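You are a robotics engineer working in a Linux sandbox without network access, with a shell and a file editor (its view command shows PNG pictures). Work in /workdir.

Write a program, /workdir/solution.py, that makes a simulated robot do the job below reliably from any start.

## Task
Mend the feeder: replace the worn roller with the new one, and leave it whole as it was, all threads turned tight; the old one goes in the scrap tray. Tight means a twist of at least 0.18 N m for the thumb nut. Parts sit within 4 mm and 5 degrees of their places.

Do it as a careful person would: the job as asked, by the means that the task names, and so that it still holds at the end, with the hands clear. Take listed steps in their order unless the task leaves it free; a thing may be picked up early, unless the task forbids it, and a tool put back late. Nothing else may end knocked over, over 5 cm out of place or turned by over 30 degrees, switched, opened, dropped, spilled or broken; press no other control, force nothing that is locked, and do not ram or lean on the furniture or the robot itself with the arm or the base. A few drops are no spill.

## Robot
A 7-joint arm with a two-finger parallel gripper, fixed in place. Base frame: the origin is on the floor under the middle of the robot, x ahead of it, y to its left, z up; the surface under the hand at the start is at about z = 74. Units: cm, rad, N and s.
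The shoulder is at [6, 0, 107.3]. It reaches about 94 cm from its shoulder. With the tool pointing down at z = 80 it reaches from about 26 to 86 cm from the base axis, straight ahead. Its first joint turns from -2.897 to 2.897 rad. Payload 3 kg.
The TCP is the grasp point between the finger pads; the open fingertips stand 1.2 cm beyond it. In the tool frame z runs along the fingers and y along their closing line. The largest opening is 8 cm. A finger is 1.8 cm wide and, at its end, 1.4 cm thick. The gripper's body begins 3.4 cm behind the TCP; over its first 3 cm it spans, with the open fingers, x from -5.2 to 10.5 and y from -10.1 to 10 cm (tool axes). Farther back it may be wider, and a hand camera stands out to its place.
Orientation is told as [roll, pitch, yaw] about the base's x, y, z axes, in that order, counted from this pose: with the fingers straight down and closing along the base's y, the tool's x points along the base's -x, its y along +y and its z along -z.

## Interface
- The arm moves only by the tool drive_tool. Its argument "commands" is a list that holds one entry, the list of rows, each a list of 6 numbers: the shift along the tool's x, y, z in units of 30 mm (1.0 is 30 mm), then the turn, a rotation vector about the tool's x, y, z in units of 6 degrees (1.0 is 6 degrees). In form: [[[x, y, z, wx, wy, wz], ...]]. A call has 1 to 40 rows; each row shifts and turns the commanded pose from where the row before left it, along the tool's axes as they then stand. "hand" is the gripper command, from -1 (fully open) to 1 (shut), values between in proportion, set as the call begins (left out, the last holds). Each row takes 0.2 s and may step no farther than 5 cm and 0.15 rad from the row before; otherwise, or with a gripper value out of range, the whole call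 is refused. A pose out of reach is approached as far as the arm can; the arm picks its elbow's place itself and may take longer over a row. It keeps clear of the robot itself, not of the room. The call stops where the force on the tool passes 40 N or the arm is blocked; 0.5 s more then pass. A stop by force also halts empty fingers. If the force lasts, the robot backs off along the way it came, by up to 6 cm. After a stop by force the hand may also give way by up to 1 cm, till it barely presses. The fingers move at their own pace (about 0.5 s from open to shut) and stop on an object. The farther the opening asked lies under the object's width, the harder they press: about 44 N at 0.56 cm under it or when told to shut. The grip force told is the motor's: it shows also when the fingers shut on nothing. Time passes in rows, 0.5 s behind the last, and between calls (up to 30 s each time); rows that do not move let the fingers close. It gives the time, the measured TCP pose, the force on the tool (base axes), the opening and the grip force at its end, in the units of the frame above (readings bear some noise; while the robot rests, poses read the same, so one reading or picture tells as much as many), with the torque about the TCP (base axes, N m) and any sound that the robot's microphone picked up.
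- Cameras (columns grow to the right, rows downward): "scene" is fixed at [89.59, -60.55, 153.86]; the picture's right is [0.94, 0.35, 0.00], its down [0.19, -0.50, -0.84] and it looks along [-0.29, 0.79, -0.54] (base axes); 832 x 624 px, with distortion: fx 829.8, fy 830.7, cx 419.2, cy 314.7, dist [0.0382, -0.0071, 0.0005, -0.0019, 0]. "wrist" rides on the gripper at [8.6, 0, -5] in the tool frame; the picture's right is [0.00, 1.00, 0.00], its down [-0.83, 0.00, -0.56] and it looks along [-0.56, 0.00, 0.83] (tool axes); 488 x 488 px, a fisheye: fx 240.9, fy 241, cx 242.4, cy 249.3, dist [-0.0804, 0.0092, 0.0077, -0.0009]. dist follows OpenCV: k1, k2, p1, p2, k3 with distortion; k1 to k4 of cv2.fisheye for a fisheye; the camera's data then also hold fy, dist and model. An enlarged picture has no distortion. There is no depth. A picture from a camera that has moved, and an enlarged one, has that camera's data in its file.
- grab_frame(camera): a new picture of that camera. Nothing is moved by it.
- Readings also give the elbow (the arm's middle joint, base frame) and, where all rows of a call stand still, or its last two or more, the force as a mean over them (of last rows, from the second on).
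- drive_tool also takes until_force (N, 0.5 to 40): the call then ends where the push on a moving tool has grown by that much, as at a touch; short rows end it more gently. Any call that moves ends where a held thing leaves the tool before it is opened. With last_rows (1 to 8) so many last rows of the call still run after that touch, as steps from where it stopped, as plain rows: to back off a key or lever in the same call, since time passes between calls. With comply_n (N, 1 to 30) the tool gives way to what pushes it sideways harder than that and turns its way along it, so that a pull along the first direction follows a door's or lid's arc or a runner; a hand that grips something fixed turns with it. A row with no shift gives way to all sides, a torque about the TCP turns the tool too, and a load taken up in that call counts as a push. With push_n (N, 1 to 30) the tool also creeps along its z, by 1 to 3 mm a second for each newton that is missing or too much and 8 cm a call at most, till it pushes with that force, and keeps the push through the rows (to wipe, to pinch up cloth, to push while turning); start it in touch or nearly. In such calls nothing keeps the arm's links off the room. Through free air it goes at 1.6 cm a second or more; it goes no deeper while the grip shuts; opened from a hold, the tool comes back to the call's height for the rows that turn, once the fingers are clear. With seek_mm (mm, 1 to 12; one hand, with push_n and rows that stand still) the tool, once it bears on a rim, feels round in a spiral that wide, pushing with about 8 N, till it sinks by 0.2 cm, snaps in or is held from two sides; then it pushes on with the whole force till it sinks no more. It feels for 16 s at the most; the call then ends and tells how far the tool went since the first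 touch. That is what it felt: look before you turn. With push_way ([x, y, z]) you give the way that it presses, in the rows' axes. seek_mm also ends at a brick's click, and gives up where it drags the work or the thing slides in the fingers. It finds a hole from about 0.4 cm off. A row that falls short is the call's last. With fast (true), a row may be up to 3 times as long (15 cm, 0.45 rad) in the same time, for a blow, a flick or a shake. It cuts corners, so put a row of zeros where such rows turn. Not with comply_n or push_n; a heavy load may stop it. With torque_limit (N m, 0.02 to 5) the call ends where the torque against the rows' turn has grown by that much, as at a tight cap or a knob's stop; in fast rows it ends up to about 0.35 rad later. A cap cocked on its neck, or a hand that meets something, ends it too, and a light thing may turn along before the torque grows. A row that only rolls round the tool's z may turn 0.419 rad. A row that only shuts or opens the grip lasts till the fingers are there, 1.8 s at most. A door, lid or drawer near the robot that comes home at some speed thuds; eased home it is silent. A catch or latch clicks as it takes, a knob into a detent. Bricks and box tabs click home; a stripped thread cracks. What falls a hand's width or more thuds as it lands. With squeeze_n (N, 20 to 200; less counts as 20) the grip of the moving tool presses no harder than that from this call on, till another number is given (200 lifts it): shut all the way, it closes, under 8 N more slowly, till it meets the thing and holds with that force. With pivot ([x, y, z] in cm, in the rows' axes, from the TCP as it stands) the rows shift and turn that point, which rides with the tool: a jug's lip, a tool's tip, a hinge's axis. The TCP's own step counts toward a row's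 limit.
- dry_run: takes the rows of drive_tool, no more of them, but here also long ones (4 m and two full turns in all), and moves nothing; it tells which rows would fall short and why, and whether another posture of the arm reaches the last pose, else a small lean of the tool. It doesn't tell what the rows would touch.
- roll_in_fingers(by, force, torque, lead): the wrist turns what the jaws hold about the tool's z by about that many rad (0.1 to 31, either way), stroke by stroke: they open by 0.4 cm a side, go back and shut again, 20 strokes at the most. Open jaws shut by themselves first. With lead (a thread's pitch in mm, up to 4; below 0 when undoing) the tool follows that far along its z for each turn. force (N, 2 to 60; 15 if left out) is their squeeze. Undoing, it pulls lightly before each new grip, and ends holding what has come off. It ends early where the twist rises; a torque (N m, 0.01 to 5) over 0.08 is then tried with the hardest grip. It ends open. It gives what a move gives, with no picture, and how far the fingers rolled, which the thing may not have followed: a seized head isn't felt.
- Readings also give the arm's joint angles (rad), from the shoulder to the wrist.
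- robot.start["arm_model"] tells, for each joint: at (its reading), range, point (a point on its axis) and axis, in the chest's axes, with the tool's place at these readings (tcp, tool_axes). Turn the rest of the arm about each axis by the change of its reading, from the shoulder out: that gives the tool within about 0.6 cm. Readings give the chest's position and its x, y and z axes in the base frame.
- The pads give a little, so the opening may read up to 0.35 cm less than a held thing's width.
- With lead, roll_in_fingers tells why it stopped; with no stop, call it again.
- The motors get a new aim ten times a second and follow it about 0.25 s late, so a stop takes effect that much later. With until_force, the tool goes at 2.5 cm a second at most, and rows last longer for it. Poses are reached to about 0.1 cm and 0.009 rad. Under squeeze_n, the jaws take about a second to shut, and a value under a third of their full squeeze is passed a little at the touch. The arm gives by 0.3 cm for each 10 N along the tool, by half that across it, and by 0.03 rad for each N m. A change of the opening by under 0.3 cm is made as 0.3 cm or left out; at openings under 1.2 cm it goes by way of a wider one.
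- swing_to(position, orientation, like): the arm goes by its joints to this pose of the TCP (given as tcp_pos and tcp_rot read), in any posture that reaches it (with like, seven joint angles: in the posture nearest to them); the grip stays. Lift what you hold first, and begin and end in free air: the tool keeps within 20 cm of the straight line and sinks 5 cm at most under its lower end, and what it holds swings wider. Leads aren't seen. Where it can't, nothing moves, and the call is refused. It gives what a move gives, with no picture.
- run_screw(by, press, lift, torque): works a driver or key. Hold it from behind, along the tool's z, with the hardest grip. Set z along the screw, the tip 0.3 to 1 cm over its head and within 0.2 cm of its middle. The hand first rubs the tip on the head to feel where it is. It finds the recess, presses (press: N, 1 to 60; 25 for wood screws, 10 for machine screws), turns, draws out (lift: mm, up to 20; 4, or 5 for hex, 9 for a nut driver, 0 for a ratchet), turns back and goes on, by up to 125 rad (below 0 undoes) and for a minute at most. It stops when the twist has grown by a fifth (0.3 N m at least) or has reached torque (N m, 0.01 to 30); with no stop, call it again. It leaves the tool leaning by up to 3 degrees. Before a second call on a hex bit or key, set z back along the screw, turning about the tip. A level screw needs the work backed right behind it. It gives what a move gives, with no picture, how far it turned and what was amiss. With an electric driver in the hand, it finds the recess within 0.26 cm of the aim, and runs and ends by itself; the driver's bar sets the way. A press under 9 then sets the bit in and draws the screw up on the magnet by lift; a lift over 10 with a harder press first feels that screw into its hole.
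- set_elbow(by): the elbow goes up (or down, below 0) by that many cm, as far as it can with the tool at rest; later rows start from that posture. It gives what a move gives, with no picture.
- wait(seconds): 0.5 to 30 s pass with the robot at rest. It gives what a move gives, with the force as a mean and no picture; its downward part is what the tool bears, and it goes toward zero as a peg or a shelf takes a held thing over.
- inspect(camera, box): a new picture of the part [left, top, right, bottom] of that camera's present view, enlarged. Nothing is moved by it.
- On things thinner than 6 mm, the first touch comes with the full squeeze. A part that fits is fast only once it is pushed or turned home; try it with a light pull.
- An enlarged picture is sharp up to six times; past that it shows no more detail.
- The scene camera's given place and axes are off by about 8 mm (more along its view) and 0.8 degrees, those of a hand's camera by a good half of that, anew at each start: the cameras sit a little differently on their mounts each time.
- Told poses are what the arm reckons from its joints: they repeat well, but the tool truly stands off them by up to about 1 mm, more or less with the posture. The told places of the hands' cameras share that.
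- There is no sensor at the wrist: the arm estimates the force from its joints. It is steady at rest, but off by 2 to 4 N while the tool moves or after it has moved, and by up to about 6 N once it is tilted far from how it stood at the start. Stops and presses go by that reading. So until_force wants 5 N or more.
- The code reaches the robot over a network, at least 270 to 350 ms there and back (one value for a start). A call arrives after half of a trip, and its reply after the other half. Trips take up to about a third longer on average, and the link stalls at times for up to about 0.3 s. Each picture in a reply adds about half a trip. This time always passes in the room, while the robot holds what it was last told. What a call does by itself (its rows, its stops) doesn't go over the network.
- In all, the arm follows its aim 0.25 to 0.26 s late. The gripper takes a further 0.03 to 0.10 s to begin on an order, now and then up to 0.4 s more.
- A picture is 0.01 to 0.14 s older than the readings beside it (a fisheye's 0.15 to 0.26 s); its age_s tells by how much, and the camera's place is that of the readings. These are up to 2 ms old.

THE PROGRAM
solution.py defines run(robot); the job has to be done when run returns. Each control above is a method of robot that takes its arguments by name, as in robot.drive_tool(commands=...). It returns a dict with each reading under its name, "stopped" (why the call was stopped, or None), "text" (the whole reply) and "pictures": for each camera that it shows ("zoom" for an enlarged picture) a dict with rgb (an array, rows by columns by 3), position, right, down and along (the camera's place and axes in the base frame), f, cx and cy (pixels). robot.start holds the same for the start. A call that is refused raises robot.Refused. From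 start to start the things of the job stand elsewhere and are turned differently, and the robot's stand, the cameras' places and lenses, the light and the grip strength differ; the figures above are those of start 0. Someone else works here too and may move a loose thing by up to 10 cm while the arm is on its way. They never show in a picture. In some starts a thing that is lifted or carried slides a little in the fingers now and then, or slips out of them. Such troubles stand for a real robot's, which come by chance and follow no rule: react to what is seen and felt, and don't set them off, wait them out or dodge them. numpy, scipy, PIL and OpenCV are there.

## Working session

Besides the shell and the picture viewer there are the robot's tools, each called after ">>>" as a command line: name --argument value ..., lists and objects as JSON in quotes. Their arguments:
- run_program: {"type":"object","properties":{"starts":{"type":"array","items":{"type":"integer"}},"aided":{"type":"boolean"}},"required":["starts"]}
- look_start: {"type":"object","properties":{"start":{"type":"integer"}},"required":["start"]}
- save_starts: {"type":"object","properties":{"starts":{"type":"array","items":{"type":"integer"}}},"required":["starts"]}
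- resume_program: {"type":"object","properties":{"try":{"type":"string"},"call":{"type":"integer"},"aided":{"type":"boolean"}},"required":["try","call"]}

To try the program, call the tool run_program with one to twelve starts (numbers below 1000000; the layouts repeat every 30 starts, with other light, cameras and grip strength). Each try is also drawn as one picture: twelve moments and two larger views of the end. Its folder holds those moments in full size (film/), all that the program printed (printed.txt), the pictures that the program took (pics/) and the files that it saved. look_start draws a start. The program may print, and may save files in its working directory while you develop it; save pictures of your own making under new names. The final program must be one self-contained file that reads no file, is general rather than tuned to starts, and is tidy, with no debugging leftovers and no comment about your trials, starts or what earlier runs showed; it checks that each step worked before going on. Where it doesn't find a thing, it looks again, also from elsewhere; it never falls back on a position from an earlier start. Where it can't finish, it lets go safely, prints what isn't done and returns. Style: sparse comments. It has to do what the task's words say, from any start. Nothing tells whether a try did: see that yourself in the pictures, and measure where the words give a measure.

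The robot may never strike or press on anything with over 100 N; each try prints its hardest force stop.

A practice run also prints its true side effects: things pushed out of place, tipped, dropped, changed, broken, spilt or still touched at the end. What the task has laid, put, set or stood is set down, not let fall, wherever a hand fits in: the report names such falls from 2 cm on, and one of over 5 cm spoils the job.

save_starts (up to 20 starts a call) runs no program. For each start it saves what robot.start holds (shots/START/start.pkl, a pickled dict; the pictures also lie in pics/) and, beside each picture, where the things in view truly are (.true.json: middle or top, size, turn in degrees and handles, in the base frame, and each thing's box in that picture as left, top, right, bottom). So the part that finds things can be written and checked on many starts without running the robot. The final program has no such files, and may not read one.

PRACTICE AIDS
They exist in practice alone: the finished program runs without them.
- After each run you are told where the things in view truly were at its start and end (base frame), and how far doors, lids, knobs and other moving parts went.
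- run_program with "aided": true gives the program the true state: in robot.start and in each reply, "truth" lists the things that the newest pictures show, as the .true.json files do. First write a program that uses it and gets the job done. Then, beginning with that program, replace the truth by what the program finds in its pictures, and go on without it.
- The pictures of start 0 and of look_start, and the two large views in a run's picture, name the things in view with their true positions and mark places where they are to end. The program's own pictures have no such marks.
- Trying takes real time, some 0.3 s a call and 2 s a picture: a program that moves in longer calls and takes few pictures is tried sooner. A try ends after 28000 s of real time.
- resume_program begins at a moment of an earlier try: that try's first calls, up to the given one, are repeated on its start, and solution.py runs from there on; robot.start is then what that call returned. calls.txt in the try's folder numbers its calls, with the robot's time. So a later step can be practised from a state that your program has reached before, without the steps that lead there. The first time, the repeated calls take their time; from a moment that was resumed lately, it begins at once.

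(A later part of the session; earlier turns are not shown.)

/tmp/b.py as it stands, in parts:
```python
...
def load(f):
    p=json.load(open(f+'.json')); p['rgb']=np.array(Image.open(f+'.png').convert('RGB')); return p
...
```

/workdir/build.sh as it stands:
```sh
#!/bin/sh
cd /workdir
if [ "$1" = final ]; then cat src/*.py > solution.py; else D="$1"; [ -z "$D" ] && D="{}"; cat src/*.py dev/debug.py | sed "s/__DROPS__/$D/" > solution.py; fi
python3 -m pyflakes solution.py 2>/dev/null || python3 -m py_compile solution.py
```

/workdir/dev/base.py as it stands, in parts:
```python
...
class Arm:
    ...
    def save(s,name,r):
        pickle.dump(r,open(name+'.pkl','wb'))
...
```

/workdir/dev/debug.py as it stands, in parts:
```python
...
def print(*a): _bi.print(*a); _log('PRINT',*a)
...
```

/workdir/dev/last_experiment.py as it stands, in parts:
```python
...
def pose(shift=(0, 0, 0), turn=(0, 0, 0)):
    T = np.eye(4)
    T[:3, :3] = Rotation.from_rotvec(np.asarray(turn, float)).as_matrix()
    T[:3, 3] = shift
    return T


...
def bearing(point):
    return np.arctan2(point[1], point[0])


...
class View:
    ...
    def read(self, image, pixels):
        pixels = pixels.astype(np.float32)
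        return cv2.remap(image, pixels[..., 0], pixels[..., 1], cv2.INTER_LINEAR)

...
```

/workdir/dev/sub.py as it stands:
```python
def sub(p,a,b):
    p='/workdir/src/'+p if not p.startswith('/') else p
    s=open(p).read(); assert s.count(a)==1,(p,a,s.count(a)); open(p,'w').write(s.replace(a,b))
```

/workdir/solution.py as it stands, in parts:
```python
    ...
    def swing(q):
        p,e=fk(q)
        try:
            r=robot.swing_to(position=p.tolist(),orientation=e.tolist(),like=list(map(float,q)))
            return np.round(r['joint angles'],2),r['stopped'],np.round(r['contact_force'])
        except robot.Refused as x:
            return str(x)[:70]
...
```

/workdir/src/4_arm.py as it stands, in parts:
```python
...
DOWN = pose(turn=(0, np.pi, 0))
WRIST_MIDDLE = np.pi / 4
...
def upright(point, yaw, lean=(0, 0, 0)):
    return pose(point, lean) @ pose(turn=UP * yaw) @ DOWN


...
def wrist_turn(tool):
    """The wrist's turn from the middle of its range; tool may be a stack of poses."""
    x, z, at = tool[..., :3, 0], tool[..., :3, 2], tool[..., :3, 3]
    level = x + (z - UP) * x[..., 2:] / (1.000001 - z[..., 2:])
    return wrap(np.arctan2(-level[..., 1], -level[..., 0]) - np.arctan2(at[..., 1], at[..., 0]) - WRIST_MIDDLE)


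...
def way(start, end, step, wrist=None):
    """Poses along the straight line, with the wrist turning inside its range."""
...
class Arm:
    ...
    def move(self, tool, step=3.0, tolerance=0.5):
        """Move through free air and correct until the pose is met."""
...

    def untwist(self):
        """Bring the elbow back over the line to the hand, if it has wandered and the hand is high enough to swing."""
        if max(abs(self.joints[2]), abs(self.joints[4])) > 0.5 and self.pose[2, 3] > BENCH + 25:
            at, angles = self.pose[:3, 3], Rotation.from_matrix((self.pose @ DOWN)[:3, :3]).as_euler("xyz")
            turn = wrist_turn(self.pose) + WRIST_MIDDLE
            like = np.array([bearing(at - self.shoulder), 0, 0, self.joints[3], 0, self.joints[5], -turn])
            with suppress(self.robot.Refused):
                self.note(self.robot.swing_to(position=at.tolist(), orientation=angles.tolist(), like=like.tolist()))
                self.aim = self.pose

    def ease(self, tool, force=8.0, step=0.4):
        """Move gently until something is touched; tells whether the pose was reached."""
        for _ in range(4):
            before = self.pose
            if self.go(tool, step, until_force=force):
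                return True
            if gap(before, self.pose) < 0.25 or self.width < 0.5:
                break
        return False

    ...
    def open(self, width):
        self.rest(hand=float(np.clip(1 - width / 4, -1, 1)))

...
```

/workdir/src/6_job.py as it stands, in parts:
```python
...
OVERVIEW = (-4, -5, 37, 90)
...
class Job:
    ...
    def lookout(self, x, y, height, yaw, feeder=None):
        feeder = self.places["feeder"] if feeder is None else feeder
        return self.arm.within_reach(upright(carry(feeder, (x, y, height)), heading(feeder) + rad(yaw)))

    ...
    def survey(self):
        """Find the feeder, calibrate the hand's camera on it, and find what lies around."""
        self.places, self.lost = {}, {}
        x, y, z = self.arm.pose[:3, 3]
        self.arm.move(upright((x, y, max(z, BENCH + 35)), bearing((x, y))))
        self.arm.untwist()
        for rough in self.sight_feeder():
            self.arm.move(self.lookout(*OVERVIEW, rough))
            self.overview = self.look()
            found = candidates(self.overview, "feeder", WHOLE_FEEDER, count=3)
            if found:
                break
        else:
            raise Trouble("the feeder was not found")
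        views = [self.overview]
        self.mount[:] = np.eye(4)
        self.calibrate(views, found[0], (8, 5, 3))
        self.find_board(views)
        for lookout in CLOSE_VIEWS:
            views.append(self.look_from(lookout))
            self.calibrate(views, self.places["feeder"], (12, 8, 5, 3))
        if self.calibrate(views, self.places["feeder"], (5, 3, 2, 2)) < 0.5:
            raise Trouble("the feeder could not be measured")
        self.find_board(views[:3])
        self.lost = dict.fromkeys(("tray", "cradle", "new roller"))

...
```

>>> run_program --starts '[311,386,446]'

```text
start 311: the program ran to its end; ended at 10 s after 8 calls; force stops 0; side effects: none; picture: runs/057_start311/film.png
truly, at the start (base frame, cm): new roller middle [8.7, 55.4, 76.0], turned 137.0 degrees; pressure bar middle [10.0, 71.5, 82.5], turned 0.0 degrees; thumb nut middle [18.8, 71.5, 83.2], turned 0.0 degrees; worn roller middle [10.5, 71.5, 78.5], turned 0.0 degrees; scrap tray top [35.7, 63.7, 74.4], turned -9.0 degrees; roller cradle middle [-8.9, 63.2, 75.8], turned -24.0 degrees
truly, at the end (base frame, cm): new roller middle [8.7, 55.4, 76.0], turned 137.0 degrees; pressure bar middle [10.0, 71.5, 82.5], turned 0.0 degrees; thumb nut middle [18.8, 71.5, 83.2], turned 0.0 degrees; worn roller middle [10.5, 71.5, 78.5], turned 0.0 degrees; scrap tray top [35.7, 63.7, 74.4], turned -9.0 degrees
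up [2.45 0.   0.   1.9  0.   1.2  1.  ] [-38.  36. 114.] it found no way there; nothing moved
up [2.45 0.   0.   1.6  0.   1.2  1.  ] [-42.  40. 129.] it found no way there; nothing moved
up [2.45 0.   0.   1.3  0.   1.2  1.  ] [-42.  40. 146.] it found no way there; nothing moved
up [2.45 0.   0.   1.   0.   1.2  1.  ] [-39.  37. 162.] it found no way there; nothing moved
up [ 2.45 -0.4   0.    1.3   0.    1.2   1.  ] [-27.  27. 167.] (array([ 2.32, -0.4 ,  0.07,  1.3 ,  0.07,  1.2 ,  0.97]), None, array([-1.,  1.,  1.]))
   turn [ 2.2 -0.4  0.   1.3  0.   1.2  1. ] [-19.  34. 167.] (array([ 2.18, -0.4 ,  0.01,  1.3 ,  0.02,  1.2 ,  1.  ]), None, array([-1.,  1.,  2.]))
   turn [ 1.9 -0.4  0.   1.3  0.   1.2  1. ] [ -8.  40. 167.] (array([ 1.96, -0.4 , -0.03,  1.3 , -0.03,  1.2 ,  1.02]), None, array([-1., -1.,  3.]))
   turn [ 1.6 -0.4  0.   1.3  0.   1.2  1. ] [  5.  43. 167.] (array([ 1.54, -0.4 ,  0.03,  1.3 ,  0.04,  1.2 ,  0.98]), None, array([-2.,  0.,  3.]))

start 386: the program ran to its end; ended at 10 s after 8 calls; force stops 0; side effects: none; picture: runs/057_start386/film.png
truly, at the start (base frame, cm): new roller middle [9.3, 61.0, 76.0], turned 178.0 degrees; pressure bar middle [5.0, 71.5, 82.5], turned 0.0 degrees; thumb nut middle [13.8, 71.5, 83.2], turned 0.0 degrees; worn roller middle [5.5, 71.5, 78.5], turned 0.0 degrees; scrap tray top [30.6, 63.9, 74.4], turned -2.0 degrees; roller cradle middle [-21.7, 65.6, 75.8], turned 3.0 degrees
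truly, at the end (base frame, cm): new roller middle [9.3, 61.0, 76.0], turned 178.0 degrees; pressure bar middle [5.0, 71.5, 82.5], turned 0.0 degrees; thumb nut middle [13.8, 71.5, 83.2], turned 0.0 degrees; worn roller middle [5.5, 71.5, 78.5], turned 0.0 degrees; scrap tray top [30.6, 63.9, 74.4], turned -2.0 degrees
up [2.45 0.   0.   1.9  0.   1.2  1.  ] [-38.  36. 114.] it found no way there; nothing moved
up [2.45 0.   0.   1.6  0.   1.2  1.  ] [-42.  40. 129.] it found no way there; nothing moved
up [2.45 0.   0.   1.3  0.   1.2  1.  ] [-42.  40. 146.] it found no way there; nothing moved
up [2.45 0.   0.   1.   0.   1.2  1.  ] [-39.  37. 162.] it found no way there; nothing moved
up [ 2.45 -0.4   0.    1.3   0.    1.2   1.  ] [-27.  27. 167.] (array([ 2.35, -0.4 ,  0.05,  1.3 ,  0.06,  1.2 ,  0.97]), None, array([-2.,  2.,  1.]))
   turn [ 2.2 -0.4  0.   1.3  0.   1.2  1. ] [-19.  34. 167.] (array([ 2.17, -0.4 ,  0.02,  1.3 ,  0.02,  1.2 ,  0.99]), None, array([-1.,  1.,  1.]))
   turn [ 1.9 -0.4  0.   1.3  0.   1.2  1. ] [ -8.  40. 167.] (array([ 2.  , -0.4 , -0.05,  1.29, -0.05,  1.21,  1.02]), None, array([-1.,  0., -1.]))
   turn [ 1.6 -0.4  0.   1.3  0.   1.2  1. ] [  5.  43. 167.] (array([ 1.53, -0.4 ,  0.03,  1.3 ,  0.04,  1.2 ,  0.98]), None, array([-2.,  1.,  0.]))

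start 446: the program ran to its end; ended at 10 s after 8 calls; force stops 0; side effects: none; picture: runs/057_start446/film.png
truly, at the start (base frame, cm): new roller middle [9.3, 61.0, 76.0], turned 178.0 degrees; pressure bar middle [5.0, 71.5, 82.5], turned 0.0 degrees; thumb nut middle [13.8, 71.5, 83.2], turned 0.0 degrees; worn roller middle [5.5, 71.5, 78.5], turned 0.0 degrees; scrap tray top [30.6, 64.0, 74.4], turned -2.0 degrees
truly, at the end (base frame, cm): new roller middle [9.3, 61.0, 76.0], turned 178.0 degrees; pressure bar middle [5.0, 71.5, 82.5], turned 0.0 degrees; thumb nut middle [13.8, 71.5, 83.2], turned 0.0 degrees; worn roller middle [5.5, 71.5, 78.5], turned 0.0 degrees; scrap tray top [30.6, 64.0, 74.4], turned -2.0 degrees
up [2.45 0.   0.   1.9  0.   1.2  1.  ] [-38.  36. 114.] it found no way there; nothing moved
up [2.45 0.   0.   1.6  0.   1.2  1.  ] [-42.  40. 129.] it found no way there; nothing moved
up [2.45 0.   0.   1.3  0.   1.2  1.  ] [-42.  40. 146.] it found no way there; nothing moved
up [2.45 0.   0.   1.   0.   1.2  1.  ] [-39.  37. 162.] it found no way there; nothing moved
up [ 2.45 -0.4   0.    1.3   0.    1.2   1.  ] [-27.  27. 167.] (array([ 2.34, -0.4 ,  0.06,  1.3 ,  0.08,  1.2 ,  0.96]), None, array([-1.,  2.,  1.]))
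   turn [ 2.2 -0.4  0.   1.3  0.   1.2  1. ] [-19.  34. 167.] (array([ 2.2 , -0.4 ,  0.  ,  1.3 ,  0.01,  1.2 ,  1.  ]), None, array([-2., -1., -1.]))
   turn [ 1.9 -0.4  0.   1.3  0.   1.2  1. ] [ -8.  40. 167.] (array([ 1.96, -0.4 , -0.03,  1.3 , -0.04,  1.2 ,  1.02]), None, array([-2.,  0., -2.]))
   turn [ 1.6 -0.4  0.   1.3  0.   1.2  1. ] [  5.  43. 167.] (array([ 1.54, -0.4 ,  0.03,  1.3 ,  0.04,  1.2 ,  0.98]), None, array([-2.,  1., -1.]))
```

```bash
cd /workdir && cat dev/sub.py && python3 - <<'E'
exec(open('dev/sub.py').read())
s=open('src/4_arm.py').read()
i=s.index("    def untwist(self):"); j=s.index("    def ease(self")
new='''    def swing(self, tool, joints):
        """Go by the joints, to the posture nearest to the given one; nothing moves if the robot finds no way."""
        at, angles = tool[:3, 3].tolist(), Rotation.from_matrix((tool @ DOWN)[:3, :3]).as_euler("xyz").tolist()
        with suppress(self.robot.Refused):
            self.note(self.robot.swing_to(position=at, orientation=angles, like=[float(q) for q in joints]))
            self.aim = self.pose

    def facing(self, tool):
        return bearing(tool[:3, 3] - self.shoulder)

    def twisted(self):
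        return max(abs(self.joints[2]), abs(self.joints[4])) > 0.5

    def untwist(self):
        """Bring the elbow back over the line to the hand, if it has wandered and the hand is high enough to swing."""
        if self.twisted() and self.pose[2, 3] > BENCH + 25:
            turn = wrist_turn(self.pose) + WRIST_MIDDLE
            self.swing(self.pose, (self.facing(self.pose), 0, 0, self.joints[3], 0, self.joints[5], -turn))

    def reach_over(self, tool):
        """Lift the forearm over the robot's own mast and come down at the tool's pose."""
        start, end = self.facing(self.pose), self.facing(tool)
        for turn in np.linspace(start + 0.25 * np.sign(start - end), end, 4):
            aloft = pose(self.shoulder, UP * turn) @ upright((43, 0, 60), 0, (0, -rad(60), 0))
            self.swing(aloft, (turn, -0.4, 0, 1.3, 0, 1.2, 0))
        self.swing(tool, (end, 0, 0, 2, 0, 1.1, -wrist_turn(tool) - WRIST_MIDDLE))

'''
open('src/4_arm.py','w').write(s[:i]+new+s[j:])
sub('6_job.py','''            self.arm.move(self.lookout(*OVERVIEW, rough))
''','''            overview = self.lookout(*OVERVIEW, rough)
            if self.arm.twisted():
                self.arm.reach_over(overview)
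            self.arm.move(overview)
''')
E
cat src/*.py > solution.py; cat >> solution.py <<'E'


def run(robot):
    job=Job(robot); a=job.arm
    n0=a.note
    def note(r):
        n0(r); print(round(r['time_s'],1),np.round(r['tcp_pos']),np.round(r['joint angles'],2),r['stopped'])
    a.note=note
    class Stop(Exception): pass
    def cal(*x): raise Stop
    job.calibrate=cal
    try: job.survey()
    except Stop: print('OK')
E
```

```text
def sub(p,a,b):
    p='/workdir/src/'+p if not p.startswith('/') else p
    s=open(p).read(); assert s.count(a)==1,(p,a,s.count(a)); open(p,'w').write(s.replace(a,b))
```

>>> run_program --starts '[311,386,446,596,566,37,461]'

```text
start 311: the program ran to its end; ended at 18 s after 10 calls; force stops 0; side effects: none; picture: runs/058_start311/film.png
truly, at the start (base frame, cm): new roller middle [8.7, 55.4, 76.0], turned 137.0 degrees; pressure bar middle [10.0, 71.5, 82.5], turned 0.0 degrees; thumb nut middle [18.8, 71.5, 83.2], turned 0.0 degrees; worn roller middle [10.5, 71.5, 78.5], turned 0.0 degrees; scrap tray top [35.7, 63.7, 74.4], turned -9.0 degrees; roller cradle middle [-8.9, 63.2, 75.8], turned -24.0 degrees
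truly, at the end (base frame, cm): new roller middle [8.7, 55.4, 76.0], turned 137.0 degrees; pressure bar middle [10.0, 71.5, 82.5], turned 0.0 degrees; thumb nut middle [18.8, 71.5, 83.2], turned 0.0 degrees; worn roller middle [10.5, 71.5, 78.5], turned 0.0 degrees; scrap tray top [35.7, 63.7, 74.4], turned -9.0 degrees; roller cradle middle [-8.9, 63.2, 75.8], turned -24.0 degrees; leaflet middle [14.0, 93.4, 87.3], turned 4.0 degrees
4.1 [-20.  36. 109.] [ 1.24 -0.5   0.86  2.34  0.41  1.17 -0.22] None
9.2 [-27.  28. 167.] [ 2.36 -0.39  0.05  1.28  0.05  1.2  -0.03] None
10.7 [-18.  36. 167.] [ 2.2  -0.39 -0.02  1.29 -0.02  1.2   0.01] None
12.3 [ -6.  41. 167.] [ 1.86 -0.39 -0.    1.29  0.01  1.2  -0.  ] None
13.9 [  6.  43. 167.] [ 1.52 -0.39  0.03  1.29  0.03  1.19 -0.01] None
16.2 [  6.  66. 111.] [ 1.55  0.32  0.03  1.54 -0.01  1.28 -0.04] None
17.3 [  6.  66. 111.] [ 1.55  0.32  0.03  1.54 -0.01  1.28 -0.04] None
OK

start 386: the program ran to its end; ended at 18 s after 10 calls; force stops 0; side effects: none; picture: runs/058_start386/film.png
truly, at the start (base frame, cm): new roller middle [9.3, 61.0, 76.0], turned 178.0 degrees; pressure bar middle [5.0, 71.5, 82.5], turned 0.0 degrees; thumb nut middle [13.8, 71.5, 83.2], turned 0.0 degrees; worn roller middle [5.5, 71.5, 78.5], turned 0.0 degrees; scrap tray top [30.6, 63.9, 74.4], turned -2.0 degrees; roller cradle middle [-21.7, 65.6, 75.8], turned 3.0 degrees
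truly, at the end (base frame, cm): new roller middle [9.3, 61.0, 76.0], turned 178.0 degrees; pressure bar middle [5.0, 71.5, 82.5], turned 0.0 degrees; thumb nut middle [13.8, 71.5, 83.2], turned 0.0 degrees; worn roller middle [5.5, 71.5, 78.5], turned 0.0 degrees; scrap tray top [30.6, 63.9, 74.4], turned -2.0 degrees; leaflet middle [1.1, 94.8, 87.3], turned 2.0 degrees; roller cradle middle [-21.7, 65.6, 75.8], turned 3.0 degrees
4.1 [-24.  33. 109.] [ 1.52 -0.43  0.72  2.35  0.3   1.13 -0.14] None
9.0 [-30.  24. 167.] [ 2.47 -0.38  0.05  1.28  0.05  1.2  -0.03] None
10.6 [-21.  34. 167.] [ 2.29 -0.38 -0.03  1.28 -0.02  1.2   0.01] None
12.3 [ -9.  40. 167.] [ 1.87 -0.39  0.03  1.29  0.04  1.19 -0.02] None
14.0 [  4.  43. 167.] [ 1.57 -0.39  0.03  1.28  0.03  1.2  -0.01] None
16.2 [  3.  67. 111.] [ 1.66  0.37 -0.06  1.47  0.02  1.31  0.03] None
17.4 [  3.  67. 111.] [ 1.66  0.37 -0.06  1.47  0.02  1.31  0.03] None
OK

start 446: the program ran to its end; ended at 17 s after 10 calls; force stops 0; side effects: none; picture: runs/058_start446/film.png
truly, at the start (base frame, cm): new roller middle [9.3, 61.0, 76.0], turned 178.0 degrees; pressure bar middle [5.0, 71.5, 82.5], turned 0.0 degrees; thumb nut middle [13.8, 71.5, 83.2], turned 0.0 degrees; worn roller middle [5.5, 71.5, 78.5], turned 0.0 degrees; scrap tray top [30.6, 64.0, 74.4], turned -2.0 degrees
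truly, at the end (base frame, cm): new roller middle [9.3, 61.0, 76.0], turned 178.0 degrees; pressure bar middle [5.0, 71.5, 82.5], turned 0.0 degrees; thumb nut middle [13.8, 71.5, 83.2], turned 0.0 degrees; worn roller middle [5.5, 71.5, 78.5], turned 0.0 degrees; scrap tray top [30.6, 64.0, 74.4], turned -2.0 degrees; leaflet middle [1.1, 94.8, 87.3], turned 2.0 degrees; roller cradle middle [-21.7, 65.6, 75.8], turned 3.0 degrees
3.9 [-19.  36. 112.] [ 1.26 -0.52  0.78  2.31  0.38  1.24 -0.2 ] None
8.8 [-26.  28. 167.] [ 2.32 -0.39  0.05  1.29  0.06  1.19 -0.03] None
10.3 [-17.  36. 167.] [ 2.17 -0.38 -0.02  1.28 -0.02  1.2   0.01] None
11.8 [ -7.  41. 167.] [ 1.86 -0.39  0.    1.28  0.02  1.2  -0.01] None
13.3 [  4.  43. 167.] [ 1.55 -0.39  0.03  1.28  0.04  1.2  -0.02] None
15.4 [  4.  66. 111.] [ 1.64  0.32 -0.04  1.54  0.01  1.28 -0.02] None
16.4 [  4.  66. 111.] [ 1.64  0.32 -0.04  1.54  0.01  1.28 -0.02] None
OK

start 596: the program ran to its end; ended at 9 s after 4 calls; force stops 0; side effects: none; picture: runs/058_start596/film.png
truly, at the start (base frame, cm): new roller middle [9.3, 61.0, 76.0], turned 178.0 degrees; pressure bar middle [5.0, 71.5, 82.5], turned 0.0 degrees; thumb nut middle [13.8, 71.5, 83.2], turned 0.0 degrees; worn roller middle [5.5, 71.5, 78.5], turned 0.0 degrees; scrap tray top [30.6, 64.0, 74.4], turned -2.0 degrees; roller cradle middle [-21.7, 65.6, 75.8], turned 3.0 degrees
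truly, at the end (base frame, cm): new roller middle [9.3, 61.0, 76.0], turned 178.0 degrees; pressure bar middle [5.0, 71.5, 82.5], turned 0.0 degrees; thumb nut middle [13.8, 71.5, 83.2], turned 0.0 degrees; worn roller middle [5.5, 71.5, 78.5], turned 0.0 degrees; scrap tray top [30.6, 64.0, 74.4], turned -2.0 degrees; leaflet middle [1.1, 94.8, 87.3], turned 2.0 degrees; roller cradle middle [-21.7, 65.6, 75.8], turned 3.0 degrees
4.0 [-22.  52. 109.] [2.04 0.1  0.02 1.89 0.   1.15 0.09] None
8.1 [  0.  67. 111.] [ 1.83  0.36 -0.22  1.49  0.08  1.3   0.04] None
OK

start 566: the program ran to its end; ended at 10 s after 5 calls; force stops 0; side effects: none; picture: runs/058_start566/film.png
truly, at the start (base frame, cm): new roller middle [9.3, 61.0, 76.0], turned 178.0 degrees; pressure bar middle [5.0, 71.5, 82.5], turned 0.0 degrees; thumb nut middle [13.8, 71.5, 83.2], turned 0.0 degrees; worn roller middle [5.5, 71.5, 78.5], turned 0.0 degrees; scrap tray top [30.6, 64.0, 74.4], turned -2.0 degrees; roller cradle middle [-21.7, 65.6, 75.8], turned 3.0 degrees
truly, at the end (base frame, cm): new roller middle [9.3, 61.0, 76.0], turned 178.0 degrees; pressure bar middle [5.0, 71.5, 82.5], turned 0.0 degrees; thumb nut middle [13.8, 71.5, 83.2], turned 0.0 degrees; worn roller middle [5.5, 71.5, 78.5], turned 0.0 degrees; scrap tray top [30.6, 64.0, 74.4], turned -2.0 degrees; leaflet middle [1.1, 94.8, 87.3], turned 2.0 degrees; roller cradle middle [-21.7, 65.6, 75.8], turned 3.0 degrees
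3.3 [ -3.  44. 109.] [ 1.18 -0.36  0.55  2.35  0.21  1.11 -0.04] None
5.1 [ -3.  44. 109.] [ 1.71 -0.31  0.06  2.36  0.01  1.09  0.12] None
8.9 [ -1.  69. 111.] [ 1.66  0.47  0.01  1.31 -0.    1.36  0.04] None
OK

start 37: the program ran to its end; ended at 12 s after 5 calls; force stops 0; side effects: none; picture: runs/058_start37/film.png
truly, at the start (base frame, cm): new roller middle [26.1, 63.1, 76.0], turned -108.0 degrees; pressure bar middle [47.0, 61.2, 82.5], turned -45.0 degrees; thumb nut middle [53.2, 54.9, 83.2], turned -45.0 degrees; worn roller middle [47.4, 60.8, 78.5], turned -45.0 degrees; scrap tray top [59.4, 39.7, 74.4], turned -67.0 degrees
truly, at the end (base frame, cm): new roller middle [26.1, 63.1, 76.0], turned -108.0 degrees; pressure bar middle [47.0, 61.2, 82.5], turned -45.0 degrees; thumb nut middle [53.2, 54.9, 83.2], turned -45.0 degrees; worn roller middle [47.4, 60.8, 78.5], turned -45.0 degrees; scrap tray top [59.4, 39.7, 74.4], turned -67.0 degrees; roller cradle middle [33.8, 76.9, 75.8], turned -22.0 degrees; leaflet middle [64.8, 75.8, 87.3], turned -55.0 degrees
3.3 [ -0.  52. 112.] [ 0.69 -0.2   0.94  2.08  0.18  1.19 -0.02] None
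5.9 [ -0.  52. 112.] [ 1.62 -0.12  0.06  2.09  0.01  1.17  0.11] None
10.9 [ 39.  62. 111.] [ 1.24  0.51 -0.22  1.27  0.1   1.38  0.24] None
OK

start 461: the program ran to its end; ended at 9 s after 4 calls; force stops 0; side effects: none; picture: runs/058_start461/film.png
truly, at the start (base frame, cm): new roller middle [8.7, 55.4, 76.0], turned 137.0 degrees; pressure bar middle [10.0, 71.5, 82.5], turned 0.0 degrees; thumb nut middle [18.8, 71.5, 83.2], turned 0.0 degrees; worn roller middle [10.5, 71.5, 78.5], turned 0.0 degrees; scrap tray top [35.7, 63.8, 74.4], turned -9.0 degrees; roller cradle middle [-8.9, 63.2, 75.8], turned -24.0 degrees
truly, at the end (base frame, cm): new roller middle [8.7, 55.4, 76.0], turned 137.0 degrees; pressure bar middle [10.0, 71.5, 82.5], turned 0.0 degrees; thumb nut middle [18.8, 71.5, 83.2], turned 0.0 degrees; worn roller middle [10.5, 71.5, 78.5], turned 0.0 degrees; scrap tray top [35.7, 63.8, 74.4], turned -9.0 degrees; leaflet middle [14.0, 93.5, 87.3], turned 4.0 degrees; roller cradle middle [-8.9, 63.2, 75.8], turned -24.0 degrees
3.5 [ -6.  41. 109.] [ 1.57 -0.41  0.26  2.43  0.12  1.1   0.04] None
8.1 [  8.  69. 111.] [ 1.44  0.46  0.15  1.34 -0.07  1.35  0.01] None
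OK
```

```bash
cd /workdir && ./build.sh final && cp solution.py dev/final_v6.py && rm -rf dev/src_v6 && cp -r src dev/src_v6 && awk 'length>120' solution.py | wc -l && grep -n "print(\|open(\"\|pickle\|truth" solution.py; grep -c "" solution.py
```

```text
0
1622:            print(f"Trying to {text}: {trouble}.")
1627:        print(f"Withdrawing: {trouble}.")
1628:    print("Not done: " + "; ".join(text for text, _ in steps) + "." if steps else "The feeder is mended.")
1628
```

>>> run_program --starts '[311,386,446,528,529,530,531,532,533,510,513,520]'

```text
start 311: the program ran to its end; ended at 1103 s after 392 calls; force stops 0; side effects: none; picture: runs/059_start311/film.png
truly, at the start (base frame, cm): new roller middle [8.7, 55.4, 76.0], turned 137.0 degrees; pressure bar middle [10.0, 71.5, 82.5], turned 0.0 degrees; thumb nut middle [18.8, 71.5, 83.2], turned 0.0 degrees; worn roller middle [10.5, 71.5, 78.5], turned 0.0 degrees; scrap tray top [35.7, 63.7, 74.4], turned -9.0 degrees; roller cradle middle [-8.9, 63.2, 75.8], turned -24.0 degrees
truly, at the end (base frame, cm): new roller middle [10.4, 71.4, 78.5], turned 0.0 degrees; pressure bar middle [10.0, 71.6, 82.5], turned 0.0 degrees; thumb nut middle [18.8, 71.5, 83.2], turned 133.0 degrees; worn roller middle [35.7, 63.6, 76.4], turned -9.0 degrees; scrap tray top [35.7, 63.8, 74.4], turned -9.0 degrees; roller cradle middle [-8.9, 63.2, 75.8], turned -24.0 degrees; leaflet middle [14.0, 93.4, 87.3], turned 4.0 degrees
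The feeder is mended.

start 386: the program ran to its end; ended at 954 s after 324 calls; force stops 0; side effects: none; picture: runs/059_start386/film.png
truly, at the start (base frame, cm): new roller middle [9.3, 61.0, 76.0], turned 178.0 degrees; pressure bar middle [5.0, 71.5, 82.5], turned 0.0 degrees; thumb nut middle [13.8, 71.5, 83.2], turned 0.0 degrees; worn roller middle [5.5, 71.5, 78.5], turned 0.0 degrees; scrap tray top [30.6, 63.9, 74.4], turned -2.0 degrees; roller cradle middle [-21.7, 65.6, 75.8], turned 3.0 degrees
truly, at the end (base frame, cm): new roller middle [5.7, 71.5, 78.5], turned 0.0 degrees; pressure bar middle [5.0, 71.5, 82.5], turned 0.0 degrees; thumb nut middle [13.8, 71.5, 83.2], turned -44.0 degrees; worn roller middle [30.7, 63.7, 76.4], turned -2.0 degrees; scrap tray top [30.6, 63.9, 74.4], turned -2.0 degrees; leaflet middle [1.1, 94.8, 87.3], turned 2.0 degrees; roller cradle middle [-21.7, 65.6, 75.8], turned 3.0 degrees
The feeder is mended.

start 446: the program ran to its end; ended at 853 s after 255 calls; force stops 0; side effects: none; picture: runs/059_start446/film.png
truly, at the start (base frame, cm): new roller middle [9.3, 61.0, 76.0], turned 178.0 degrees; pressure bar middle [5.0, 71.5, 82.5], turned 0.0 degrees; thumb nut middle [13.8, 71.5, 83.2], turned 0.0 degrees; worn roller middle [5.5, 71.5, 78.5], turned 0.0 degrees; scrap tray top [30.6, 64.0, 74.4], turned -2.0 degrees
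truly, at the end (base frame, cm): new roller middle [5.6, 71.5, 78.5], turned 0.0 degrees; pressure bar middle [4.9, 71.5, 82.5], turned 0.0 degrees; thumb nut middle [13.8, 71.5, 83.2], turned -49.0 degrees; worn roller middle [30.7, 64.3, 76.4], turned -2.0 degrees; scrap tray top [30.6, 64.0, 74.4], turned -2.0 degrees; leaflet middle [1.1, 94.8, 87.3], turned 2.0 degrees; roller cradle middle [-21.7, 65.6, 75.8], turned 3.0 degrees
The feeder is mended.

start 528: the program ran to its end; ended at 1339 s after 579 calls; force stops 0; side effects: none; picture: runs/059_start528/film.png
truly, at the start (base frame, cm): new roller middle [37.3, 58.9, 76.0], turned -172.0 degrees; pressure bar middle [54.1, 61.2, 82.5], turned -45.0 degrees; thumb nut middle [60.3, 54.9, 83.2], turned -45.0 degrees; worn roller middle [54.4, 60.8, 78.5], turned -45.0 degrees; scrap tray top [62.6, 41.1, 74.4], turned -10.0 degrees
truly, at the end (base frame, cm): new roller middle [54.5, 60.7, 78.5], turned -45.0 degrees; pressure bar middle [54.2, 61.1, 82.5], turned -45.0 degrees; thumb nut middle [60.3, 54.9, 83.2], turned -85.0 degrees; worn roller middle [62.6, 41.4, 76.4], turned 170.0 degrees; scrap tray top [62.7, 41.1, 74.4], turned -10.0 degrees; leaflet middle [66.8, 79.9, 87.3], turned -46.0 degrees; roller cradle middle [32.9, 75.4, 75.8], turned -54.0 degrees; scrap tray middle [62.7, 41.1, 75.7], turned -10.0 degrees
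The feeder is mended.

start 529: the program ran to its end; ended at 888 s after 281 calls; force stops 0; side effects: none; picture: runs/059_start529/film.png
truly, at the start (base frame, cm): new roller middle [41.2, 61.9, 76.0], turned 140.0 degrees; pressure bar middle [64.7, 50.6, 82.5], turned -45.0 degrees; thumb nut middle [70.9, 44.3, 83.2], turned -45.0 degrees; worn roller middle [65.1, 50.2, 78.5], turned -45.0 degrees; scrap tray top [75.9, 28.9, 74.4], turned -67.0 degrees; scrap tray middle [75.9, 28.9, 75.7], turned -67.0 degrees
truly, at the end (base frame, cm): new roller middle [65.1, 50.1, 78.5], turned -45.0 degrees; pressure bar middle [64.7, 50.6, 82.5], turned -45.0 degrees; thumb nut middle [70.9, 44.3, 83.2], turned -87.0 degrees; worn roller middle [76.2, 28.9, 76.4], turned -67.0 degrees; scrap tray top [75.9, 28.9, 74.4], turned -67.0 degrees; roller cradle middle [51.8, 68.3, 75.8], turned -38.0 degrees; leaflet middle [84.5, 65.4, 87.3], turned -39.0 degrees
The feeder is mended.

start 530: the program ran to its end; ended at 958 s after 348 calls; force stops 0; side effects: none; picture: runs/059_start530/film.png
truly, at the start (base frame, cm): new roller middle [59.4, 25.3, 76.0], turned 66.0 degrees; pressure bar middle [71.5, -5.0, 82.5], turned -90.0 degrees; thumb nut middle [71.5, -13.8, 83.2], turned -90.0 degrees; worn roller middle [71.5, -5.5, 78.5], turned -90.0 degrees; scrap tray top [72.0, -29.1, 74.4], turned -70.0 degrees; scrap tray middle [72.0, -29.1, 75.7], turned -70.0 degrees
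truly, at the end (base frame, cm): new roller middle [71.5, -5.5, 78.5], turned -90.0 degrees; pressure bar middle [71.5, -4.9, 82.5], turned -90.0 degrees; thumb nut middle [71.5, -13.8, 83.2], turned -143.0 degrees; worn roller middle [72.2, -29.0, 76.4], turned -70.0 degrees; scrap tray top [72.0, -29.1, 74.4], turned -70.0 degrees; leaflet middle [94.9, -10.0, 87.3], turned -88.0 degrees
The feeder is mended.

start 531: the program ran to its end; ended at 1035 s after 337 calls; force stops 0; side effects: none; picture: runs/059_start531/film.png
truly, at the start (base frame, cm): new roller middle [56.2, 60.2, 76.0], turned 49.0 degrees; pressure bar middle [61.2, 47.0, 82.5], turned -45.0 degrees; thumb nut middle [67.4, 40.8, 83.2], turned -45.0 degrees; worn roller middle [61.5, 46.7, 78.5], turned -45.0 degrees; scrap tray top [79.5, 29.6, 74.4], turned -45.0 degrees
truly, at the end (base frame, cm): new roller middle [61.5, 46.7, 78.5], turned -45.0 degrees; pressure bar middle [61.2, 47.0, 82.5], turned -45.0 degrees; thumb nut middle [67.4, 40.8, 83.2], turned -85.0 degrees; worn roller middle [79.4, 29.6, 76.4], turned -45.0 degrees; scrap tray top [79.5, 29.7, 74.4], turned -45.0 degrees; leaflet middle [83.3, 54.7, 87.3], turned -48.0 degrees; roller cradle middle [44.1, 66.4, 75.8], turned -54.0 degrees
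Trying to take the pressure bar off: the bar slipped out of the fingers.
Trying to fit the new roller: the new roller slipped out of the fingers.
The feeder is mended.

start 532: the program ran to its end; ended at 911 s after 305 calls; force stops 0; side effects: none; picture: runs/059_start532/film.png
truly, at the start (base frame, cm): new roller middle [55.0, 45.2, 76.0], turned -97.0 degrees; pressure bar middle [71.5, 35.0, 82.5], turned -90.0 degrees; thumb nut middle [71.5, 26.2, 83.2], turned -90.0 degrees; worn roller middle [71.5, 34.5, 78.5], turned -90.0 degrees; scrap tray top [85.2, 8.6, 74.4], turned -81.0 degrees
truly, at the end (base frame, cm): new roller middle [71.5, 34.5, 78.5], turned -90.0 degrees; pressure bar middle [71.5, 35.1, 82.5], turned -90.0 degrees; thumb nut middle [71.5, 26.2, 83.2], turned 169.0 degrees; worn roller middle [85.0, 8.7, 76.4], turned -81.0 degrees; scrap tray top [85.3, 8.6, 74.4], turned -81.0 degrees; leaflet middle [94.9, 42.6, 87.3], turned -92.0 degrees; roller cradle middle [67.9, 56.5, 75.8], turned -62.0 degrees
The feeder is mended.

start 533: the program ran to its end; ended at 1073 s after 358 calls; force stops 0; side effects: none; picture: runs/059_start533/film.png
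truly, at the start (base frame, cm): new roller middle [73.8, 24.3, 76.0], turned -15.0 degrees; pressure bar middle [71.5, 10.0, 82.5], turned -90.0 degrees; thumb nut middle [71.5, 1.2, 83.2], turned -90.0 degrees; worn roller middle [71.5, 9.5, 78.5], turned -90.0 degrees; scrap tray top [67.2, -17.5, 74.4], turned -74.0 degrees; roller cradle middle [65.6, 36.8, 75.8], turned -92.0 degrees
truly, at the end (base frame, cm): new roller middle [71.5, 9.4, 78.5], turned -90.0 degrees; pressure bar middle [71.5, 10.1, 82.5], turned -90.0 degrees; thumb nut middle [71.5, 1.2, 83.2], turned -127.0 degrees; worn roller middle [67.0, -17.7, 76.4], turned -74.0 degrees; scrap tray top [67.2, -17.5, 74.4], turned -74.0 degrees; leaflet middle [96.5, 14.3, 87.3], turned -88.0 degrees; roller cradle middle [65.6, 36.8, 75.8], turned -92.0 degrees
Trying to take the pressure bar off: the bar slipped out of the fingers.
Trying to fit the new roller: the new roller slipped out of the fingers.
The feeder is mended.

start 510: the program ran to its end; ended at 920 s after 263 calls; force stops 0; side effects: none; picture: runs/059_start510/film.png
truly, at the start (base frame, cm): new roller middle [37.9, 50.6, 76.0], turned 139.0 degrees; pressure bar middle [61.2, 47.0, 82.5], turned -45.0 degrees; thumb nut middle [67.4, 40.8, 83.2], turned -45.0 degrees; worn roller middle [61.5, 46.7, 78.5], turned -45.0 degrees; scrap tray top [75.3, 23.8, 74.4], turned -66.0 degrees; scrap tray middle [75.3, 23.8, 75.7], turned -66.0 degrees
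truly, at the end (base frame, cm): new roller middle [61.5, 46.6, 78.5], turned -45.0 degrees; pressure bar middle [61.2, 47.1, 82.5], turned -45.0 degrees; thumb nut middle [67.4, 40.8, 83.2], turned -85.0 degrees; worn roller middle [75.6, 23.9, 76.4], turned -66.0 degrees; scrap tray top [75.3, 23.7, 74.4], turned -66.0 degrees; leaflet middle [79.2, 65.5, 87.3], turned -44.0 degrees; roller cradle middle [42.7, 64.7, 75.8], turned -79.0 degrees
Trying to take the pressure bar off: the bar slipped out of the fingers.
The feeder is mended.

start 513: the program ran to its end; ended at 1105 s after 368 calls; force stops 0; side effects: none; picture: runs/059_start513/film.png
truly, at the start (base frame, cm): new roller middle [76.4, 4.0, 76.0], turned 178.0 degrees; pressure bar middle [71.5, -10.0, 82.5], turned -90.0 degrees; thumb nut middle [71.5, -18.8, 83.2], turned -90.0 degrees; worn roller middle [71.5, -10.5, 78.5], turned -90.0 degrees; scrap tray top [74.0, -40.7, 74.4], turned -59.0 degrees
truly, at the end (base frame, cm): new roller middle [71.5, -10.5, 78.5], turned -90.0 degrees; pressure bar middle [71.6, -10.0, 82.5], turned -90.0 degrees; thumb nut middle [71.5, -18.8, 83.2], turned -124.0 degrees; worn roller middle [74.3, -40.7, 76.4], turned -59.0 degrees; scrap tray top [74.0, -40.6, 74.4], turned -59.0 degrees; leaflet middle [97.9, -9.5, 87.3], turned -90.0 degrees; roller cradle middle [74.6, 18.5, 75.8], turned -110.0 degrees
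Trying to put the pressure bar back: the bar slipped out of the fingers.
Trying to put the pressure bar back: the bar slipped out of the fingers.
The feeder is mended.

start 520: the program ran to its end; ended at 721 s after 246 calls; force stops 0; side effects: none; picture: runs/059_start520/film.png
truly, at the start (base frame, cm): new roller middle [88.0, 24.8, 76.0], turned -85.0 degrees; pressure bar middle [71.5, -5.0, 82.5], turned -90.0 degrees; thumb nut middle [71.5, -13.8, 83.2], turned -90.0 degrees; worn roller middle [71.5, -5.5, 78.5], turned -90.0 degrees; scrap tray top [76.0, -31.8, 74.4], turned -78.0 degrees; roller cradle middle [62.9, 11.4, 75.8], turned -100.0 degrees
truly, at the end (base frame, cm): new roller middle [93.5, 23.2, 76.0], turned -89.0 degrees; pressure bar middle [50.5, 1.1, 75.6], turned -90.0 degrees; thumb nut middle [58.4, -14.0, 74.9], turned -105.0 degrees; worn roller middle [76.2, -31.8, 76.4], turned -78.0 degrees; scrap tray top [75.9, -31.7, 74.4], turned -78.0 degrees; roller cradle middle [62.9, 11.4, 75.8], turned -100.0 degrees; leaflet middle [97.3, -5.8, 87.3], turned -88.0 degrees
Trying to fit the new roller: the new roller slipped out of the fingers.
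Trying to fit the new roller: the hand cannot get at the new roller.
Trying to fit the new roller: the hand cannot get at the new roller.
Trying to fit the new roller: the hand cannot get at the new roller.
Trying to fit the new roller: the hand cannot get at the new roller.
Trying to fit the new roller: the hand cannot get at the new roller.
Not done: fit the new roller; put the pressure bar back; screw the thumb nut on tight.
```

View /workdir/runs/059_start520/film.png

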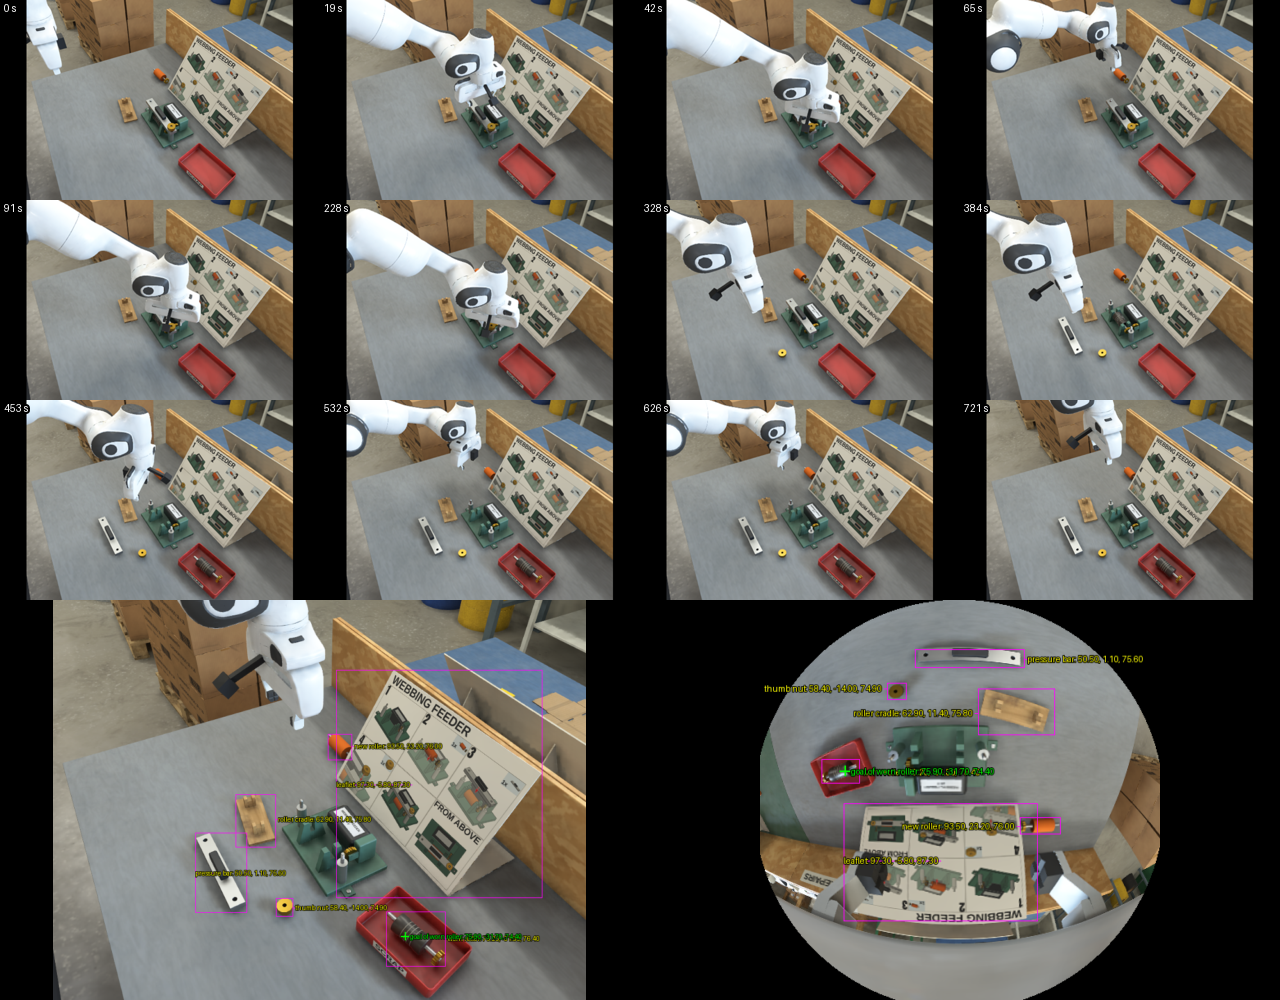

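```bash
cd /workdir && ls runs/059_start520 runs/059_start520/pics | head -20; cut -c1-170 runs/059_start520/calls.txt | sed -n 118,175p
```

```text
runs/059_start520:
calls.txt
film
film.png
pics
printed.txt
solution.py

runs/059_start520/pics:
000_scene.json
000_scene.png
000_wrist.json
000_wrist.png
002_scene.json
002_scene.png
004_wrist.json
004_wrist.png
007_wrist.json
007_wrist.png
009_wrist.json
118 422.9 s drive_tool
119 425.8 s drive_tool
120 428.8 s drive_tool
121 429.1 s grab_frame
122 429.9 s grab_frame
123 432.1 s drive_tool
124 437.4 s drive_tool
125 437.7 s grab_frame
126 441.0 s drive_tool
127 441.3 s grab_frame
128 445.0 s drive_tool
129 445.3 s grab_frame
130 449.0 s drive_tool
131 449.4 s grab_frame
132 452.6 s drive_tool
133 452.9 s grab_frame
134 458.3 s drive_tool
135 462.9 s drive_tool
136 463.5 s grab_frame
137 467.1 s drive_tool
138 468.1 s drive_tool
139 471.5 s drive_tool
140 473.4 s drive_tool
141 474.8 s drive_tool
142 475.1 s grab_frame
143 477.9 s drive_tool
144 479.8 s drive_tool
145 482.9 s drive_tool
146 484.8 s drive_tool
147 489.1 s drive_tool
148 491.2 s swing_to
149 491.6 s grab_frame
150 494.8 s drive_tool
151 495.2 s grab_frame
152 498.8 s drive_tool
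153 499.1 s grab_frame
154 502.8 s drive_tool
155 503.1 s grab_frame
156 506.2 s drive_tool
157 506.6 s grab_frame
158 512.1 s drive_tool
159 512.4 s grab_frame
160 515.6 s drive_tool
161 516.0 s grab_frame
162 519.5 s drive_tool
163 519.8 s grab_frame
164 523.2 s drive_tool
165 523.5 s grab_frame
166 532.1 s drive_tool
167 535.9 s drive_tool
168 537.9 s swing_to
169 538.3 s grab_frame
170 541.5 s drive_tool
171 541.8 s grab_frame
172 545.4 s drive_tool
173 545.7 s grab_frame
174 549.4 s drive_tool
175 549.7 s grab_frame
```

```bash
cd /workdir && ls runs/059_start520/pics | grep -E "^1(3|4|5)" | grep png | tr '\n' ' '; python3 - <<'E'
from PIL import Image
import json
d='runs/059_start520/pics/'
names=['136_wrist','142_wrist','149_wrist']
import os
ims=[Image.open(d+n+'.png') for n in names if os.path.exists(d+n+'.png')]
W=sum(i.width for i in ims);o=Image.new('RGB',(W,488));x=0
for i in ims:o.paste(i,(x,0));x+=i.width
o.save('dev/m.png')
for n in names:
    j=json.load(open(d+n+'.json')); print(n,j['position'],j['along'],j['right'])
E
```

```text
132_wrist.png 136_wrist.png 143_wrist.png 144_wrist.png 147_wrist.png 149_wrist.png 151_wrist.png 153_wrist.png 156_wrist.png 159_wrist.png 136_wrist [77.84, -39.07, 86.95] [0.0078, 0.4736, -0.8807] [-0.9724, -0.2017, -0.1171]Traceback (most recent call last):
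  File "<stdin>", line 11, in <module>
FileNotFoundError: [Errno 2] No such file or directory: 'runs/059_start520/pics/142_wrist.json'
```

View /workdir/dev/m.png

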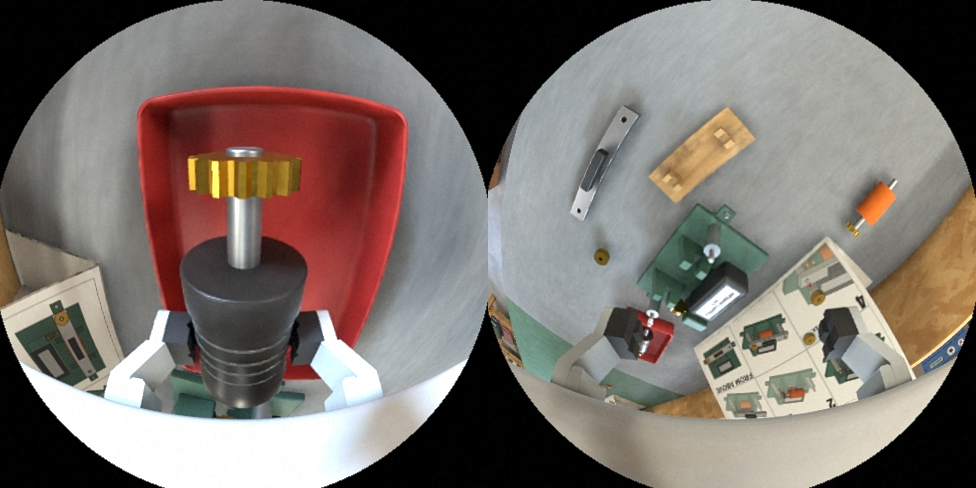

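```bash
cd /workdir && python3 - <<'E'
from PIL import Image
import json,glob
d='runs/059_start520/pics/'
names=sorted(n.split('/')[-1][:-4] for n in glob.glob(d+'*_wrist.png'))
names=[n for n in names if 155<=int(n[:3])<=200]
for n in names:
    j=json.load(open(d+n+'.json')); print(n,j['position'],j['along'],j['right'])
E
```

```text
156_wrist [69.9, -10.96, 104.9] [-0.3952, 0.3982, -0.8278] [-0.7098, -0.7044, -0.0]
159_wrist [85.92, 13.06, 85.08] [0.2064, 0.6666, -0.7163] [-0.9357, -0.0797, -0.3438]
165_wrist [87.5, 13.8, 81.78] [0.2025, 0.6689, -0.7153] [-0.9377, -0.0782, -0.3386]
173_wrist [57.99, -0.95, 115.88] [0.5631, -0.0008, -0.8264] [-0.0023, 1.0, -0.0025]
175_wrist [61.09, 19.82, 107.01] [0.3636, -0.4294, -0.8267] [0.7648, 0.6444, 0.0017]
177_wrist [43.07, -4.89, 105.03] [0.5629, 0.0023, -0.8266] [0.0025, 1.0, 0.0043]
179_wrist [62.59, -28.36, 107.02] [0.2768, 0.4895, -0.8269] [-0.8698, 0.4933, 0.001]
182_wrist [69.92, -10.93, 105.05] [-0.3969, 0.394, -0.829] [-0.707, -0.7072, 0.0024]
184_wrist [89.01, 19.59, 93.15] [-0.5633, 0.0081, -0.8262] [-0.0122, -0.9999, -0.0015]
186_wrist [82.01, 9.24, 93.16] [-0.0868, 0.5541, -0.8279] [-0.9868, -0.1615, -0.0047]
188_wrist [72.1, 17.29, 93.13] [0.5335, 0.1855, -0.8252] [-0.3255, 0.9456, 0.002]
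190_wrist [75.66, 30.44, 93.19] [0.2695, -0.4899, -0.8291] [0.8764, 0.4816, 0.0003]
195_wrist [58.22, -0.92, 115.98] [0.5621, -0.0011, -0.827] [-0.0035, 1.0, -0.0036]
197_wrist [61.04, 19.72, 107.03] [0.3657, -0.4276, -0.8267] [0.7608, 0.6491, 0.0009]
199_wrist [43.1, -4.87, 104.88] [0.5671, 0.0037, -0.8237] [-0.0004, 1.0, 0.0042]
```

```bash
cd /workdir && python3 - <<'E'
from PIL import Image
d='runs/059_start520/pics/'
names=['159_wrist','165_wrist','184_wrist','190_wrist']
ims=[Image.open(d+n+'.png') for n in names]
o=Image.new('RGB',(976,976))
for k,i in enumerate(ims):o.paste(i,(488*(k%2),488*(k//2)))
o.save('dev/m.png')
E
```

```text
(no output)
```

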